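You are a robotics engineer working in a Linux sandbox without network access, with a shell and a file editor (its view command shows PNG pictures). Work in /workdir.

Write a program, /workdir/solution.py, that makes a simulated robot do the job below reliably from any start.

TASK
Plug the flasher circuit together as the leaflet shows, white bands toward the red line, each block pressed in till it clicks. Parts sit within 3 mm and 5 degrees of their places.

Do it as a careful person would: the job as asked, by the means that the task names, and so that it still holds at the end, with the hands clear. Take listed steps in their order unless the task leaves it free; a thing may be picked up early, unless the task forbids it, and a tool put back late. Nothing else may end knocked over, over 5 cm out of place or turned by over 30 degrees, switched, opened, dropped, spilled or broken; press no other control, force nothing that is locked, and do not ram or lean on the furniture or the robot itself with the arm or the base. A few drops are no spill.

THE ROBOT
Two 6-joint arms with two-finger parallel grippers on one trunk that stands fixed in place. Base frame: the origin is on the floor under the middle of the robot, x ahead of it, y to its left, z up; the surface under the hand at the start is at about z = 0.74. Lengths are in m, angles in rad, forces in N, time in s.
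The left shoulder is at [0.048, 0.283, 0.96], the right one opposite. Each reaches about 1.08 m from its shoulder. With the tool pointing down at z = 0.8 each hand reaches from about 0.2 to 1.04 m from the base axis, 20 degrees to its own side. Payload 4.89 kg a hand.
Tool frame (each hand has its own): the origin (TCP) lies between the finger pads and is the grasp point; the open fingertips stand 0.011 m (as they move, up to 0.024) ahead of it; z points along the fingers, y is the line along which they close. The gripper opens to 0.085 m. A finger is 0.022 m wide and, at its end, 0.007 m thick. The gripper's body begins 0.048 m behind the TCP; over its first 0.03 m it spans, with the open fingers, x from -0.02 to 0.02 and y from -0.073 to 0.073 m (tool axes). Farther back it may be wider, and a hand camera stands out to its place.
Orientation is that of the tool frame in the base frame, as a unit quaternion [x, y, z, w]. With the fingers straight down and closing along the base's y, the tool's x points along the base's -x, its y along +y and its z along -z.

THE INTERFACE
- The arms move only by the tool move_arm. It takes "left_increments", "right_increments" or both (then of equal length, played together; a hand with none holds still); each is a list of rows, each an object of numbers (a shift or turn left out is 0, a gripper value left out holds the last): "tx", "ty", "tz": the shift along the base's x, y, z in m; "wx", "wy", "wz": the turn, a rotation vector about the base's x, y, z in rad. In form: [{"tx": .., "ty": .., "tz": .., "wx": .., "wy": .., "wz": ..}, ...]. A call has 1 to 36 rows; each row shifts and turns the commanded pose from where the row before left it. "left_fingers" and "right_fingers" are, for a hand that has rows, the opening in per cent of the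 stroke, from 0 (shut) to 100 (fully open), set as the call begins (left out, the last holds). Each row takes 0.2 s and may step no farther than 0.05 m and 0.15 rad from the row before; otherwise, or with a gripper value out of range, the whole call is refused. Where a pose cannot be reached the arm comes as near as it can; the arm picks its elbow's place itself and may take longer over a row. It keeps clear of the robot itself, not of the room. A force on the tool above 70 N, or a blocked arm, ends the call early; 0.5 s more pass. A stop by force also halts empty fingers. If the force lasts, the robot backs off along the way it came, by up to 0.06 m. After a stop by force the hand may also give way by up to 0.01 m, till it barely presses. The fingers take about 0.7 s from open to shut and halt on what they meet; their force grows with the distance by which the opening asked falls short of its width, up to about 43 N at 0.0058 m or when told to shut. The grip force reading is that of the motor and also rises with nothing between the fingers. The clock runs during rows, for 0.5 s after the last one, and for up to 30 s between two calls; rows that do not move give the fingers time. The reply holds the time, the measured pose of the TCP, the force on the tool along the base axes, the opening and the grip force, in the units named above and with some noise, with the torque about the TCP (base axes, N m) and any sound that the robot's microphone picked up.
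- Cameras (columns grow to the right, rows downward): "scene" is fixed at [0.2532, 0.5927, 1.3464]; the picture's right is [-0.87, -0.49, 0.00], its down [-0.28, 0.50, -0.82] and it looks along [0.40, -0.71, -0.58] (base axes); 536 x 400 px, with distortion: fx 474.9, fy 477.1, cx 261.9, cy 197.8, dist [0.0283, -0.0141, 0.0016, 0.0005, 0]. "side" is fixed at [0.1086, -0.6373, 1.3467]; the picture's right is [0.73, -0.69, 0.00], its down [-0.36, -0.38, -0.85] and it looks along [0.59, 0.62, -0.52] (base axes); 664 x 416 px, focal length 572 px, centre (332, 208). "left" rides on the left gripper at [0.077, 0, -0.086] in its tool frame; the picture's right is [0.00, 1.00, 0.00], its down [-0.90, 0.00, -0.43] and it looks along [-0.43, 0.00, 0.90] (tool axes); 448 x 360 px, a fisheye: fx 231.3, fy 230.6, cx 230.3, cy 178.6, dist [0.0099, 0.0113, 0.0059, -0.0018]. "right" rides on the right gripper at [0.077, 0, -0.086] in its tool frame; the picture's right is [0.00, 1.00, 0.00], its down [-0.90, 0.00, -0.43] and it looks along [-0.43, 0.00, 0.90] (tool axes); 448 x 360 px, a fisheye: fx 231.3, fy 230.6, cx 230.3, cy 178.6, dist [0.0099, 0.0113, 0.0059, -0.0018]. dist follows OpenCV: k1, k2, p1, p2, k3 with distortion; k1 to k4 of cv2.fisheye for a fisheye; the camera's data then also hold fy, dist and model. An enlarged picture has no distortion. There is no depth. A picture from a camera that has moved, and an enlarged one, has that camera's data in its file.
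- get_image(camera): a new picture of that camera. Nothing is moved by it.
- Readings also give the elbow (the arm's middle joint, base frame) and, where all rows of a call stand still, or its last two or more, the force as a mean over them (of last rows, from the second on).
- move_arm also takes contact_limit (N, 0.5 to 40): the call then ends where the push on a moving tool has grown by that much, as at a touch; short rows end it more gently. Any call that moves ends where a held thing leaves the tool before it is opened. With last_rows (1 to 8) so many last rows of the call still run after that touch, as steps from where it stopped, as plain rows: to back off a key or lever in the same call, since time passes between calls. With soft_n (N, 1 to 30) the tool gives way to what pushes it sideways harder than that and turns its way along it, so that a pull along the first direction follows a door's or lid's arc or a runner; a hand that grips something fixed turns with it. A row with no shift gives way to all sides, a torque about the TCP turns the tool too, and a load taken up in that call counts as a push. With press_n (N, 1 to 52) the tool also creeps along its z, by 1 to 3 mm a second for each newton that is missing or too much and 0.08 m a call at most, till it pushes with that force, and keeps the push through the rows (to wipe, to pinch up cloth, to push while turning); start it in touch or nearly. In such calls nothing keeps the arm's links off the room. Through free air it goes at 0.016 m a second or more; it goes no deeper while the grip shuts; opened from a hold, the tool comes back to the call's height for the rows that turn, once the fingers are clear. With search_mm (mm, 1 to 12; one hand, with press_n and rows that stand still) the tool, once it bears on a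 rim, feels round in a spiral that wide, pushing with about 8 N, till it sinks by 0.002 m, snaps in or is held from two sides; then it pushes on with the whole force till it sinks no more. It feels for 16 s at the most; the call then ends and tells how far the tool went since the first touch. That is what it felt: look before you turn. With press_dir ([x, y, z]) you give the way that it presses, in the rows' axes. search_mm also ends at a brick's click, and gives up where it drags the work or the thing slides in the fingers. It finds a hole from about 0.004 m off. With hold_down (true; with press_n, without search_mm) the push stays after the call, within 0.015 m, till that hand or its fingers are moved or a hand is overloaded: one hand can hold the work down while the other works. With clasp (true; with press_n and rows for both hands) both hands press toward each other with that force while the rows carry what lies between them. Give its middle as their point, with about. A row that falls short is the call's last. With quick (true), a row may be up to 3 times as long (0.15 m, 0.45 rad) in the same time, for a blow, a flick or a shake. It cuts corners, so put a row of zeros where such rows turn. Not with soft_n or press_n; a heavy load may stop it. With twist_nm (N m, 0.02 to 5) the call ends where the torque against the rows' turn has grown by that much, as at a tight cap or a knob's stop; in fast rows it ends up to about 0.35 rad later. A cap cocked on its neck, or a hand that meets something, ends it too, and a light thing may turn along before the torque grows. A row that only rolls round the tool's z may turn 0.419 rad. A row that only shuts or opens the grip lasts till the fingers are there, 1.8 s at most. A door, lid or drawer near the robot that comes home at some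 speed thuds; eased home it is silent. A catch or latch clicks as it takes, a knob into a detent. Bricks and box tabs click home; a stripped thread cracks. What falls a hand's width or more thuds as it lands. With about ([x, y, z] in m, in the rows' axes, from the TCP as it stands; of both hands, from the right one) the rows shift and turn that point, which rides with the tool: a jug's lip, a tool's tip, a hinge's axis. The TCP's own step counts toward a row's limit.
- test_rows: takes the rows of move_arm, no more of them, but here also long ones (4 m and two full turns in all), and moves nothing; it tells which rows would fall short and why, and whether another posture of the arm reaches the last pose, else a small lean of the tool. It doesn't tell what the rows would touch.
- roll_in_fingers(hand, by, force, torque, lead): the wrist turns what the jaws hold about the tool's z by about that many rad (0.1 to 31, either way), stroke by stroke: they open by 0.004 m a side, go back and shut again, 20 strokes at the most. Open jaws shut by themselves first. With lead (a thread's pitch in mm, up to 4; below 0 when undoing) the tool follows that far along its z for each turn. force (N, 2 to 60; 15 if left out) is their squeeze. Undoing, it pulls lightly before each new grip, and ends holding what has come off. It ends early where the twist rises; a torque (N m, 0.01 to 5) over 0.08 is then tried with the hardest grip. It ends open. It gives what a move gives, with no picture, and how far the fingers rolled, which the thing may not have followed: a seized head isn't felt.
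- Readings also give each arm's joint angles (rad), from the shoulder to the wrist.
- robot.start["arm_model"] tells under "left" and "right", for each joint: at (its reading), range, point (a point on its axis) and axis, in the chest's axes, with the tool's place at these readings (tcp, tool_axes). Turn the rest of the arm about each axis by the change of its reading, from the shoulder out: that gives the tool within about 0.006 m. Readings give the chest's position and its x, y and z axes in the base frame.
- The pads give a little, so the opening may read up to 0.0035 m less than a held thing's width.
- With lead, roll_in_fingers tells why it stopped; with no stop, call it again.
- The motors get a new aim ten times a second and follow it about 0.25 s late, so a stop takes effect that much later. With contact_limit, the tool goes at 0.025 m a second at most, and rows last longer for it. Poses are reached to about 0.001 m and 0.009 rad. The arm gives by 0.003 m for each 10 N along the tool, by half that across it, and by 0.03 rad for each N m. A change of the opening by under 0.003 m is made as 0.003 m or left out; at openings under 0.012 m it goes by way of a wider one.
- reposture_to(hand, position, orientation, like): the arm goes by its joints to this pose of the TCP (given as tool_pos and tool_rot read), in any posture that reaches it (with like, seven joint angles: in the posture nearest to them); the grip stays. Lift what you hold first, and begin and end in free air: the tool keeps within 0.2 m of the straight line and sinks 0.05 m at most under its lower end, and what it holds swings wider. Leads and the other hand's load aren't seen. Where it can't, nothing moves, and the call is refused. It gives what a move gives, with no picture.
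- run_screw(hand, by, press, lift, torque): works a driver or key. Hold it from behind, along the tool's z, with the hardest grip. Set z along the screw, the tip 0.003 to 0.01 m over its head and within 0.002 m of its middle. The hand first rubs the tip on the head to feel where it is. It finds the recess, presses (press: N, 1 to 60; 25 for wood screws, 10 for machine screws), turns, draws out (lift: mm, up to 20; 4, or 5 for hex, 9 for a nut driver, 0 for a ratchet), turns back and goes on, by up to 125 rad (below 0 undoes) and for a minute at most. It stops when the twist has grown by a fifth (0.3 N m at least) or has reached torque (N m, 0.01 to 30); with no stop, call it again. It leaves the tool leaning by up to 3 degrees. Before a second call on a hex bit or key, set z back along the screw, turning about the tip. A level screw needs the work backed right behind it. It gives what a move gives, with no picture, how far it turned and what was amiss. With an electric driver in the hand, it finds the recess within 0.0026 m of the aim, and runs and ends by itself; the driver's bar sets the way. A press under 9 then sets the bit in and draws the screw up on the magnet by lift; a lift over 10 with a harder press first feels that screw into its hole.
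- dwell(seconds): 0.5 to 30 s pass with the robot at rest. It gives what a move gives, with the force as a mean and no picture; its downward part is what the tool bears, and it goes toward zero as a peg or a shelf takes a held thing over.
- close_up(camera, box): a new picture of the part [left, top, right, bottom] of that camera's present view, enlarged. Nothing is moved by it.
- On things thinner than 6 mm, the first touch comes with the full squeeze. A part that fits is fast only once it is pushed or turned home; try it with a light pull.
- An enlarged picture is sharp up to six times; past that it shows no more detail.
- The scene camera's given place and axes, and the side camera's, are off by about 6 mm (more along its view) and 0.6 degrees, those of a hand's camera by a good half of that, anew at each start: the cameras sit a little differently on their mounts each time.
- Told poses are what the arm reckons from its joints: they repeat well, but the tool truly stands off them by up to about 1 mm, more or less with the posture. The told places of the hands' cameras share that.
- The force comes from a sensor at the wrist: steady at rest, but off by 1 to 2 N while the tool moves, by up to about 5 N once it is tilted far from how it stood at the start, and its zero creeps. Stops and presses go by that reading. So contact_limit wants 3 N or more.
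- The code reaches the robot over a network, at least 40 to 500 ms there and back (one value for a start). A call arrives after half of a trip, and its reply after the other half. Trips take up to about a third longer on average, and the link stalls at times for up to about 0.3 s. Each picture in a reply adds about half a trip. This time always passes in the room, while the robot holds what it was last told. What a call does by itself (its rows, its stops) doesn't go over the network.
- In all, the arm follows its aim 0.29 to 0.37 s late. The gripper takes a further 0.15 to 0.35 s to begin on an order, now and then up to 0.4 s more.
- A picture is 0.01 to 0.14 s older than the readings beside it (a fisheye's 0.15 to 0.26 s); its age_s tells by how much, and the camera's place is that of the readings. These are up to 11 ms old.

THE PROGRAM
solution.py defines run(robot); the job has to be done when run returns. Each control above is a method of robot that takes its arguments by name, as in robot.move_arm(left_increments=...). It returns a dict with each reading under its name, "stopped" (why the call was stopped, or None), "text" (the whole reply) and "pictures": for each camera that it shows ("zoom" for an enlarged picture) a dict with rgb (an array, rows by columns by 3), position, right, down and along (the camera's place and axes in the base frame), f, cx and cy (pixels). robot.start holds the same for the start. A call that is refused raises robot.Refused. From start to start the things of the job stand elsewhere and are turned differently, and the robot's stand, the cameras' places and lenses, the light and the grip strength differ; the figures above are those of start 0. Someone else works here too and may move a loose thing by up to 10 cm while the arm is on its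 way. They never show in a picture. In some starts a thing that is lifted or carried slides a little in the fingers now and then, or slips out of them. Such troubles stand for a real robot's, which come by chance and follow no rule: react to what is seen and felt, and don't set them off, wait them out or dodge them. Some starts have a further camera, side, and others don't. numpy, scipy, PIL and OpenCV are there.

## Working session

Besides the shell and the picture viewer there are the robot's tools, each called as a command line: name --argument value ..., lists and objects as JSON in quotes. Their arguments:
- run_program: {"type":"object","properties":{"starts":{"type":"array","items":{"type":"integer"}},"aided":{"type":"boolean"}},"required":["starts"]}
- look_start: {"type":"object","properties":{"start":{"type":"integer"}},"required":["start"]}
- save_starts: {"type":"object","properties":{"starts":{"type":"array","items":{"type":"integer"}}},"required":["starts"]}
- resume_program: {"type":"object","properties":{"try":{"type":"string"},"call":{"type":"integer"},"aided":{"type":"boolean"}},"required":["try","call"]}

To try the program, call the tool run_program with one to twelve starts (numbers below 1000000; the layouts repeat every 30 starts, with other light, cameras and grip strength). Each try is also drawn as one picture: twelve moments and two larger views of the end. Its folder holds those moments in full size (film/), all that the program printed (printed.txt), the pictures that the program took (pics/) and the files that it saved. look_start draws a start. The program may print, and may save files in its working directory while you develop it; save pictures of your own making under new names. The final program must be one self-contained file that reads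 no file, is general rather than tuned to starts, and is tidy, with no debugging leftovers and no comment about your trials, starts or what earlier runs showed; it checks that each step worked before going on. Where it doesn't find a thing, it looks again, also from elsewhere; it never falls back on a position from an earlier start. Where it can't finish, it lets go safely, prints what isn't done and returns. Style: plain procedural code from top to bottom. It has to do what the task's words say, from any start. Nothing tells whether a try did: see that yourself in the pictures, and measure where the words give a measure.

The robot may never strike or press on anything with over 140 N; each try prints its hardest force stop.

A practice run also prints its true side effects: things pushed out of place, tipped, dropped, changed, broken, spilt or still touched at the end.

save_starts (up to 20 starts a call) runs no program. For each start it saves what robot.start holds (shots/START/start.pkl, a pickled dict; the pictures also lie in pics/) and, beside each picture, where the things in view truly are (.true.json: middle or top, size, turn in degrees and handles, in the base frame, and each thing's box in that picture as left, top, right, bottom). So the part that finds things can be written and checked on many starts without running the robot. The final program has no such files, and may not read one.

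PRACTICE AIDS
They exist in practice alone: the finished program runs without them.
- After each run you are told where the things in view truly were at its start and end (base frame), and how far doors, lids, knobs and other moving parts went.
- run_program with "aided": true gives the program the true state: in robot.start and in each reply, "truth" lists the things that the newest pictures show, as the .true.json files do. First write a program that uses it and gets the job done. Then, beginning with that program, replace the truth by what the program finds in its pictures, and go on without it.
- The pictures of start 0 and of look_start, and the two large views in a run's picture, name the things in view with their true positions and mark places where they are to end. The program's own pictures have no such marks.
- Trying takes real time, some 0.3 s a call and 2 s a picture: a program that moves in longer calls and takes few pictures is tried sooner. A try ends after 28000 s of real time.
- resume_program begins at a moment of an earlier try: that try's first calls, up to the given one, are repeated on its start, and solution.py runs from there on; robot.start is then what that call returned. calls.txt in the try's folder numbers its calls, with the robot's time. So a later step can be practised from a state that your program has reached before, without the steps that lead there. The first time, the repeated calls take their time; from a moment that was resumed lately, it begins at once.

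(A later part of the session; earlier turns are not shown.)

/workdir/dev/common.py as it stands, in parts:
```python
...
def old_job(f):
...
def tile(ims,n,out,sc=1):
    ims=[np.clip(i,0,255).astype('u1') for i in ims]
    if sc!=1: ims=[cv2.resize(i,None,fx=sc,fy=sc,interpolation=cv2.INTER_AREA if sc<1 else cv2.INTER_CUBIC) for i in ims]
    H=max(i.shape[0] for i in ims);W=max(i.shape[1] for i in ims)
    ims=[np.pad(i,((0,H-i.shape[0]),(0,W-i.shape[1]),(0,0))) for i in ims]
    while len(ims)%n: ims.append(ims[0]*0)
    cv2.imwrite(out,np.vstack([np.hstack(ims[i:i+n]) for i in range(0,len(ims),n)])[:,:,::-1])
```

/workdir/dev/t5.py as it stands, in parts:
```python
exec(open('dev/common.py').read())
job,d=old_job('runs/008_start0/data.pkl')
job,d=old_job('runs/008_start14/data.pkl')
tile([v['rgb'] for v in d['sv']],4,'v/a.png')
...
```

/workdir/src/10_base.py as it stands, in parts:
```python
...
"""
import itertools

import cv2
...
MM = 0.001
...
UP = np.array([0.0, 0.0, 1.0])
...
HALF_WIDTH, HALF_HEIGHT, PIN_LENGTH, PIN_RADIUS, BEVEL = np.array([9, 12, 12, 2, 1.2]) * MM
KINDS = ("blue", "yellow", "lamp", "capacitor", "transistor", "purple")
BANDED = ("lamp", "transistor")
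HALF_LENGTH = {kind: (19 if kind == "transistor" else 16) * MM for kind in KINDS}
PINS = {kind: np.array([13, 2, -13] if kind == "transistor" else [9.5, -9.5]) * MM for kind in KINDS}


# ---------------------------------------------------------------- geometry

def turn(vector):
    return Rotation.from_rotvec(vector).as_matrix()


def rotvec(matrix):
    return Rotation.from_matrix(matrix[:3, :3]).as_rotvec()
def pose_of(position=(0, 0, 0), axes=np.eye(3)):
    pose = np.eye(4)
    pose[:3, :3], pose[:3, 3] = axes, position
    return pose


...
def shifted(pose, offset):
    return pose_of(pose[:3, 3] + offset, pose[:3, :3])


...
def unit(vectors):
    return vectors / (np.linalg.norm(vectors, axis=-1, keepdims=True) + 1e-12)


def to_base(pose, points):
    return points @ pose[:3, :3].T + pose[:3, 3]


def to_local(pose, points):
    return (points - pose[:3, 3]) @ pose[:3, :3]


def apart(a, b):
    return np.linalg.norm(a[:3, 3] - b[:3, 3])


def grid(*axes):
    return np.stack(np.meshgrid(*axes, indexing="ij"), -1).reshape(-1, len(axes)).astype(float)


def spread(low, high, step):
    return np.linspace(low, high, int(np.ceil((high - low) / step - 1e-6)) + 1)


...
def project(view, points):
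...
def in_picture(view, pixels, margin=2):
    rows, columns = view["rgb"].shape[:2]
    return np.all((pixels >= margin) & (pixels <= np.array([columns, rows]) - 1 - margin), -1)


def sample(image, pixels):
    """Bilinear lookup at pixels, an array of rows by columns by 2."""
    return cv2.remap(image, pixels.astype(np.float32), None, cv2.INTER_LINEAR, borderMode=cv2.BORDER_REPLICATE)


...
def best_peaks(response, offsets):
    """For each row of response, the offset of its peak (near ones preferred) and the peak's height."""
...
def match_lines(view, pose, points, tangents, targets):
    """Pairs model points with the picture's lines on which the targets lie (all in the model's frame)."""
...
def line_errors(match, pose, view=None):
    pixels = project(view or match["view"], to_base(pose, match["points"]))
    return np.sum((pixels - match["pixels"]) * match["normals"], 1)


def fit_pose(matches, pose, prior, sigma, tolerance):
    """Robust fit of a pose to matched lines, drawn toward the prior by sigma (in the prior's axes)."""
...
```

View /workdir/v/a.png

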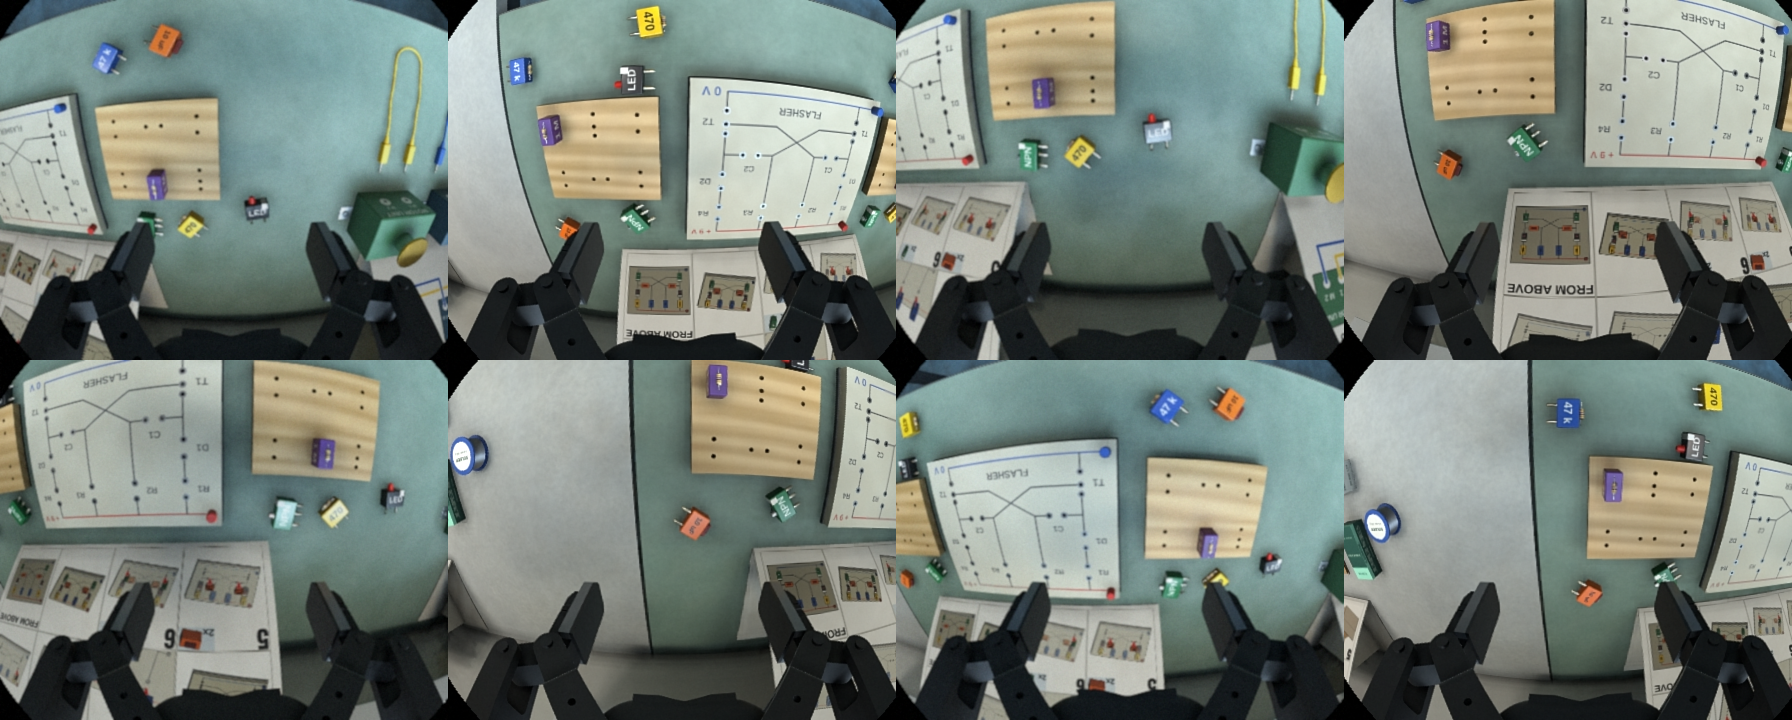

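View /workdir/v/b.png

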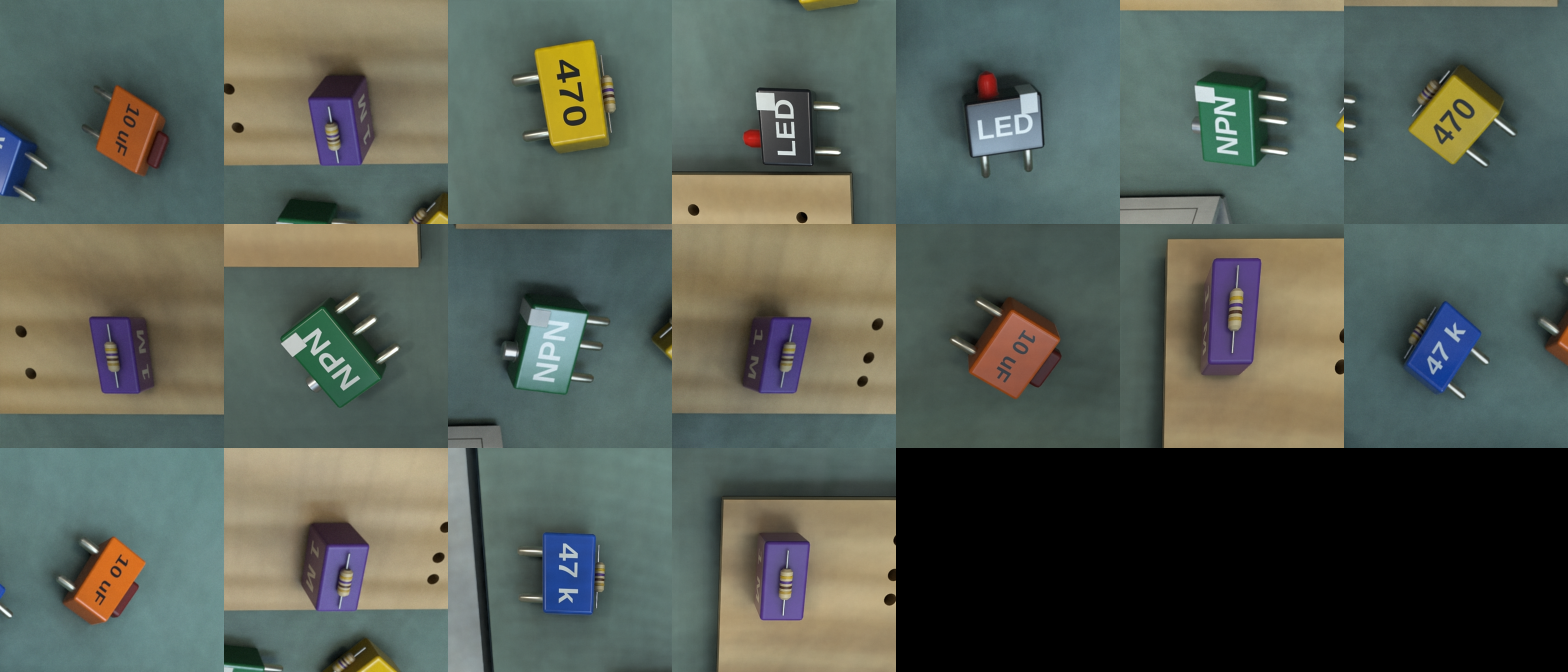

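```bash
cd /workdir; cat > src/30_blocks.py <<'E'
# ---------------------------------------------------------------- recognising blocks

def box_distance(box, points):
    """Signed distance of the points from a box, given as its pose and its half sizes."""
    gaps = np.abs(to_local(box[0], points)) - box[1]
    return np.linalg.norm(np.maximum(gaps, 0), axis=-1) + np.minimum(gaps.max(-1), 0)


def hidden_by(box, eye, points):
    """Which of the points the box hides from the eye."""
    start, ray = to_local(box[0], points), (eye - points) @ box[0][:3, :3]
    ray = np.where(np.abs(ray) < 1e-9, 1e-9, ray)
    a, b = (-box[1] - start) / ray, (box[1] - start) / ray
    enter, leave = np.minimum(a, b).max(-1), np.maximum(a, b).min(-1)
    return (enter < leave) & (leave > 0) & (enter < 1)


def part_box(kind):
    """The electronic part on top of a block, as a box in the block's frame."""
    x, half_x, half_y, height = np.array(PARTS[kind][0]) * MM
    return pose_of((x, 0, HALF_HEIGHT + height / 2)), np.array([half_x, half_y, height / 2])


def body_half(kind):
    return np.array([HALF_LENGTH[kind], HALF_WIDTH, HALF_HEIGHT])


def block_boxes(kind, pose):
    """Boxes round the body, the pins and the part of a block."""
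    pins = pose_of((0, 0, -HALF_HEIGHT - PIN_LENGTH / 2)), np.array([PINS[kind][0] + PIN_RADIUS, PIN_RADIUS, PIN_LENGTH / 2])
    return [(pose @ local, half) for local, half in ((np.eye(4), body_half(kind)), pins, part_box(kind))]


@functools.cache
def block_edges(kind):
    """Rows of point, tangent, two bounding normals, radius and sort (0 body, 1 pin, 2 band) along a block's edges."""
    rows, half, axes = [], body_half(kind), np.eye(3)
    x, y, z = axes
    for along, s1, s2 in itertools.product(range(3), (-1, 1), (-1, 1)):
        n1, n2 = s1 * axes[(along + 1) % 3], s2 * axes[(along + 2) % 3]
        for s in spread(-half[along] + 2 * MM, half[along] - 2 * MM, 2 * MM):
            rows.append(np.r_[(n1 + n2) * (half - BEVEL) + s * axes[along], axes[along], n1, n2, BEVEL, 0])
    for pin, depth, side in itertools.product(PINS[kind], spread(1.5 * MM, 9 * MM, 1.5 * MM), (-1, 1)):
        rows.append(np.r_[pin, 0, -HALF_HEIGHT - depth, side * z, np.zeros(6), PIN_RADIUS, 1])
    if kind in BANDED:
        inner, outer, foot = half[0] - BAND[0], half[0] - BAND[1], HALF_HEIGHT - BAND[2]
        for edge, s in itertools.product((inner, outer), spread(-7 * MM, 7 * MM, 2 * MM)):
            rows.append(np.r_[edge, s, HALF_HEIGHT, y, z, z, 0, 2])
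        for side, s in itertools.product((-1, 1), (0.2, 0.4, 0.6, 0.8)):
            rows.append(np.r_[inner, side * HALF_WIDTH, foot + s * BAND[2], z, side * y, side * y, 0, 2])
            rows.append(np.r_[inner + s * (outer - inner), side * HALF_WIDTH, foot, x, side * y, side * y, 0, 2])
    return np.array(rows)


def visible_edges(kind, pose, view, covers):
    """The block's edges that the view shows: points, tangents, normals, sorts (3 is a crease between faces)."""
    rows, eye = block_edges(kind), to_local(pose, view["pose"][:3, 3])
    core, tangents, n1, n2 = rows[:, :12].reshape(-1, 4, 3).transpose(1, 0, 2)
    radius, sorts, sight = rows[:, 12:13], rows[:, 13].astype(int), unit(eye - core)
    facing = (np.sum(n1 * sight, 1) > 0.08).astype(int) + (np.sum(n2 * sight, 1) > 0.08)
    normals = unit(np.cross(tangents, sight))
    normals *= np.where(np.sum(normals * (n1 + n2), 1) < 0, -1, 1)[:, None]
    sorts = np.where((sorts == 0) & (facing == 2), 3, sorts)
    points = core + radius * np.where((sorts == 3)[:, None], unit(n1 + n2), normals)
    seen = np.where(sorts == 1, ~hidden_by((np.eye(4), body_half(kind)), eye, points), facing > 0)
    seen &= ~hidden_by(part_box(kind), eye, points) & (np.abs(np.sum(tangents * sight, 1)) < 0.93)
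    world = to_base(pose, points)
    seen &= in_picture(view, project(view, world), 6)
    for cover in covers:
        seen &= ~hidden_by(cover, view["pose"][:3, 3], world)
    return points[seen], tangents[seen], normals[seen], sorts[seen]


def match_block(kind, pose, view, covers, reach):
    """Finds the block's edges within reach of where the pose puts them."""
    points, tangents, normals, sorts = visible_edges(kind, pose, view, covers)
    if len(points) < 10:
        return None
    offsets = np.linspace(-reach, reach, 25)
    blur = max(0.08 * reach * view["f"] / apart(view["pose"], pose), 0.7)
    image = cv2.GaussianBlur(view["rgb"], (0, 0), blur)
    lines = points[:, None] + offsets[:, None] * normals[:, None]
    profile = np.mean([sample(image, project(view, to_base(pose, lines + s * tangents[:, None])))
                       for s in (-0.6 * MM, 0, 0.6 * MM)], 0)
    slope = np.linalg.norm(np.gradient(profile, offsets / MM, axis=1) @ CONTRAST.T, axis=-1)
    steepness = slope / (profile.mean((1, 2)) + 20)[:, None] * np.hypot(blur * apart(view["pose"], pose) / view["f"], 0.15 * MM) / MM
    found, height = best_peaks(steepness, offsets)
    match = match_lines(view, pose, points, tangents, points + found[:, None] * normals)
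    match["sorts"], match["strength"] = sorts, np.clip((height - 0.02) / 0.08, 0, 1)
    match["weights"] = match["strength"] * np.array([1.0, 0.5, 1.5, 0.3])[sorts]
    return match


def refine_block(kind, pose, views, covers, prior, sigma, reaches=(2.5, 1.5, 1.0, 0.8)):
    """Fits a block's edges to the views; returns the pose and the last matches."""
    for reach in np.array(reaches) * MM:
        matches = [match for view in views if (match := match_block(kind, pose, view, covers, reach))]
        if not matches:
            break
        pose = fit_pose(matches, pose, prior, sigma, reach / 4)
    return pose, matches


def edge_maps(view, point):
    """The view's edge strength in eight directions, on a coarser grid; returns the maps and the grid's scale."""
    scale = min(np.linalg.norm(point - view["pose"][:3, 3]) / view["f"] / (0.5 * MM), 1.0)
    small = cv2.resize(np.log(view["rgb"] + 20), None, fx=scale, fy=scale, interpolation=cv2.INTER_AREA)
    small = cv2.GaussianBlur(small, (0, 0), 0.6) @ CONTRAST.T
    dy, dx = np.gradient(small, axis=(0, 1))
    maps = np.array([np.linalg.norm(dx * np.cos(a) + dy * np.sin(a), axis=-1) for a in np.arange(8) * np.pi / 8])
    maps = np.tanh(np.maximum(maps - 0.7 * np.roll(maps, 4, 0), 0) / 0.12).astype(np.float32)
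    return np.array([cv2.GaussianBlur(cv2.dilate(m, np.ones((2, 2))), (0, 0), 0.8) for m in maps]), scale
E
python3 - <<'E'
s=open('/workdir/src/10_base.py').read()
s=s.replace('import itertools\n','import functools\nimport itertools\n')
s=s.replace('''for kind in KINDS}


# ---------------------------------------------------------------- geometry''','''for kind in KINDS}
# The white band: its two edges from the block's end, and how far it reaches down the sides.
BAND = np.array([7.5, 0.5, 7]) * MM
# The part on a block's top: its x, half length, half width and height in mm, and its colour.
PARTS = {kind: ((0, 6, 2.5, 5), "tan") for kind in ("blue", "yellow", "purple")}
PARTS.update(lamp=((-4, 3, 3, 10), "red"), capacitor=((0, 9, 3, 7), "red"), transistor=((-3, 3.5, 3.5, 6), "grey"))
# Brightness and two colour differences, weighted so that shadows count for less than paint.
CONTRAST = np.array([[0.33, 0.33, 0.33], [1.0, -1.0, 0.0], [0.5, 0.5, -1.0]])


# ---------------------------------------------------------------- geometry''')
open('/workdir/src/10_base.py','w').write(s)
E
cat >> dev/common.py <<'E'
def draw(view,kind,pose,covers=(),match=None,sc=1,txt=''):
    im=np.clip(view['rgb'],0,255).astype('u1').copy()
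    if sc!=1: im=cv2.resize(im,None,fx=sc,fy=sc,interpolation=cv2.INTER_CUBIC)
    if pose is not None:
        p,t,n,so=visible_edges(kind,pose,view,covers)
        for u,s in zip(project(view,to_base(pose,p)),so):
            cv2.circle(im,tuple(int(round(((a+.5)*sc-.5)*16)) for a in u),16,[(255,0,255),(0,255,255),(255,0,0),(0,255,0)][s],-1,cv2.LINE_AA,4)
    if txt: cv2.putText(im,txt,(3,16),0,0.55,(255,255,0),1,cv2.LINE_AA)
    return im
E
cat > dev/t6.py <<'E'
exec(open('dev/common.py').read())
LY=turn([-np.pi/2,0,0])
def crude(kind,v,c,stances):
    maps,scale=edge_maps(v,c); best=[]
    for R in stances:
      for yaw in np.radians(np.arange(0,360,5)):
        pose=pose_of(c,turn(UP*yaw)@R)
        p,t,n,so=visible_edges(kind,pose,v,[])
        u=project(v,to_base(pose,p)); d=project(v,to_base(pose,p+t*1e-4))-u
        b=np.round((np.arctan2(d[:,1],d[:,0])+np.pi/2)/(np.pi/8)).astype(int)%8
        sh=grid(spread(-.008,.008,.001),spread(-.008,.008,.001),[0]); du=project(v,c+sh)-project(v,c)
        q=np.round((u[None]+du[:,None]+.5)*scale-.5).astype(int).clip(0,maps.shape[1]-1)
        sc=(maps[b[None],q[...,1],q[...,0]]-0.2).sum(1); i=sc.argmax(); best.append((sc[i],shifted(pose,sh[i])))
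    return max(best,key=lambda a:a[0])
out=[]
for f in('runs/008_start0/data.pkl','runs/008_start14/data.pkl'):
    job,d=old_job(f)
    for v in d['z']:
        t=v['t']; kind=t['name'].split()[0]; c=np.array(t['centre'])
        if t['tilt']<45: c[2]=0.769
        sc,pose=crude(kind,v,c,[LY,LY.T] if t['tilt']>45 else [np.eye(3)])
        pose,ms=refine_block(kind,pose,[v],[],pose,[.01,.01,.01,.1,.1,.1])
        e=line_errors(ms[0],pose)
        print(kind,round(sc),(pose[:3,3]-c)*1e3,np.degrees(np.arcsin(pose[2,:3].clip(-1,1))).round(1),[round(float(np.median(abs(e[ms[0]['sorts']==k])))*1e3,2) for k in range(4) if (ms[0]['sorts']==k).any()])
        out.append((kind,v,pose))
pickle.dump(out,open('dev/fit0.pkl','wb'))
sel=[[o for o in out if o[0]==k][:2] for k in KINDS]
tile([draw(v,k,p,sc=2)[200:650,220:670] for s in sel for k,v,p in s],4,'v/a.png')
E
python3 dev/t6.py
```

```text
left [0.6742 0.0208 0.764 ] 0.16197270784070333 [ 80.4301   1.4296 -86.4105] [-1.5127  0.0811 -1.0994] [0.9985 1.0212 0.9798]
right [0.674  0.0207 0.7644] 0.12505418376532815 [ 73.2311   0.0005 -84.9138] [ 1.4776 -0.6498  0.6751] [1.0117 1.0188 0.9681]
purple 65 [ 0.8912 -0.3896 -3.1353] [-0.7  0.  89.3] [0.03, 0.05]
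lamp 50 [-2.4692  0.2385 -2.7994] [ -1.3 -88.5  -0.6] [0.07, 0.17, 0.64, 0.04]
yellow 38 [ 0.0041  0.7387 -0.9353] [ 0.6  0.8 89. ] [0.04, 0.29]
blue 54 [-4.9752  1.0509 -2.0012] [ -0.6 -89.3  -0.4] [0.04, 0.08, 0.02]
yellow 67 [-1.4189  2.1078 -2.7672] [ 0.5 88.6 -1.3] [0.02, 0.12, 0.05]
purple 41 [-0.1737 -0.2918 -2.4863] [ 0.1 -0.3 89.7] [0.03, 0.11]
lamp 48 [0.7387 1.5814 0.4477] [ -0.8 -88.7   1. ] [0.1, 0.12, 0.07, 0.18]
capacitor 65 [ 2.8164 -0.2874 -2.4948] [  0.9 -88.9  -0.6] [0.04, 0.5, 0.06]
capacitor 54 [-2.7813  0.724  -0.2675] [  0.5 -89.4  -0.2] [0.03, 0.03, 0.04]
yellow 72 [-1.6921  3.7072 -1.9886] [  0.8 -89.2   0.1] [0.03, 0.62, 0.21]
purple 38 [-0.1185  0.8853 -0.5328] [ 0.6 -0.9 88.9] [0.03, 0.15]
transistor 56 [-1.0958 -2.5096 -1.9058] [  0.1 -86.1   3.9] [0.06, 0.15, 0.09, 0.61]
capacitor 58 [ 1.9301  1.4276 -1.5723] [  0.6 -89.    0.8] [0.03, 0.11, 0.03]
purple 27 [ 0.0739 -0.2085  1.9419] [-1.4 -0.  88.6] [0.01, 0.04]
blue 46 [ 3.6448 -0.2538 -1.2728] [  1.4 -87.4   2.1] [0.06, 0.1, 0.11]
transistor 58 [-2.23    4.0157 -5.4392] [  0.1 -88.4  -1.6] [0.04, 0.44, 0.41, 0.74]
purple 55 [ 1.3176  1.2932 -2.5025] [ 0.8  0.2 89.2] [0.04, 0.59]
transistor 67 [-0.5393 -2.7181 -1.4859] [ -0.6 -89.1  -0.8] [0.1, 0.06, 0.41, 0.04]
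blue 58 [-4.4228  2.1184 -1.8203] [ 0.4 89.4  0.5] [0.03, 0.41, 0.09]
purple 39 [-0.0507  0.6653 -1.7268] [-0.3 -0.3 89.6] [0.04, 0.58]
left [0.7668 0.0602 0.764 ] 0.11640192460163461 [ 80.2769  -0.4772 -83.7013] [-0.5662  0.9053 -1.1651] [0.9594 1.0316 1.0082]
right [0.7671 0.0603 0.7642] 0.15531516015152178 [ 78.1314  -1.688  -80.1215] [ 0.5423 -1.3883  0.5612] [0.9941 1.0341 0.972 ]
capacitor 46 [ 0.3857  2.0855 -2.106 ] [ 0.5 89.4 -0.3] [0.03, 0.21, 0.11]
purple 61 [ 1.2198 -0.7116 -2.6529] [-0.7  0.2 89.2] [0.05, 0.28]
yellow 50 [-0.953   3.6837 -2.8623] [  0.7 -89.2   0.4] [0.03, 0.2, 0.81]
lamp 44 [ 1.2679 -1.1954 -3.5204] [  1.3 -88.7  -0.3] [0.3, 0.25, 0.29, 0.18]
lamp 44 [-1.1209  1.1103 -2.7812] [  1.3 -88.7  -0.3] [0.04, 0.15, 0.21, 0.08]
transistor 80 [ 0.0544 -4.1052 -2.3877] [ -0.6 -89.3   0.4] [0.08, 0.53, 0.17, 0.46]
yellow 59 [-1.903  -2.5622 -2.2153] [ -1.4 -88.6   0.3] [0.05, 0.06, 0.07]
purple 37 [-0.2104 -0.2149 -0.9379] [-0.6 -0.7 89.1] [0.03, 0.3]
transistor 67 [ 3.0702 -2.7159 -4.5979] [ -0.4 -88.4  -1.5] [0.05, 0.24, 0.13, 0.06]
transistor 69 [ 0.003  -2.4608 -3.6128] [-0.  89.7 -0.3] [0.16, 0.22, 0.18, 0.16]
purple 45 [-0.5317  0.2014 -0.7933] [ 1.6 -1.  88.2] [0.04, 0.06]
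capacitor 73 [ 2.3504  2.2327 -1.3323] [  1.  -88.8   0.6] [0.03, 0.1, 0.1]
purple 37 [0.6322 0.5616 0.6317] [-1.   2.7 87.1] [0.05, 0.05]
blue 47 [-2.2926 -3.1475 -2.7543] [ -0.  -89.2   0.8] [0.06, 0.14, 0.34]
capacitor 72 [ 0.2219  3.7669 -3.2312] [  0.3 -89.5  -0.4] [0.04, 0.27, 0.45]
purple 61 [ 0.7623  0.9205 -2.4957] [-1. -0. 89.] [0.05, 0.33]
blue 44 [ 1.0795  4.7387 -2.416 ] [  1.5 -88.4  -0.2] [0.25, 0.24]
purple 36 [ 0.378   0.5667 -0.3492] [ 0.4  2.6 87.4] [0.04, 0.09]
```

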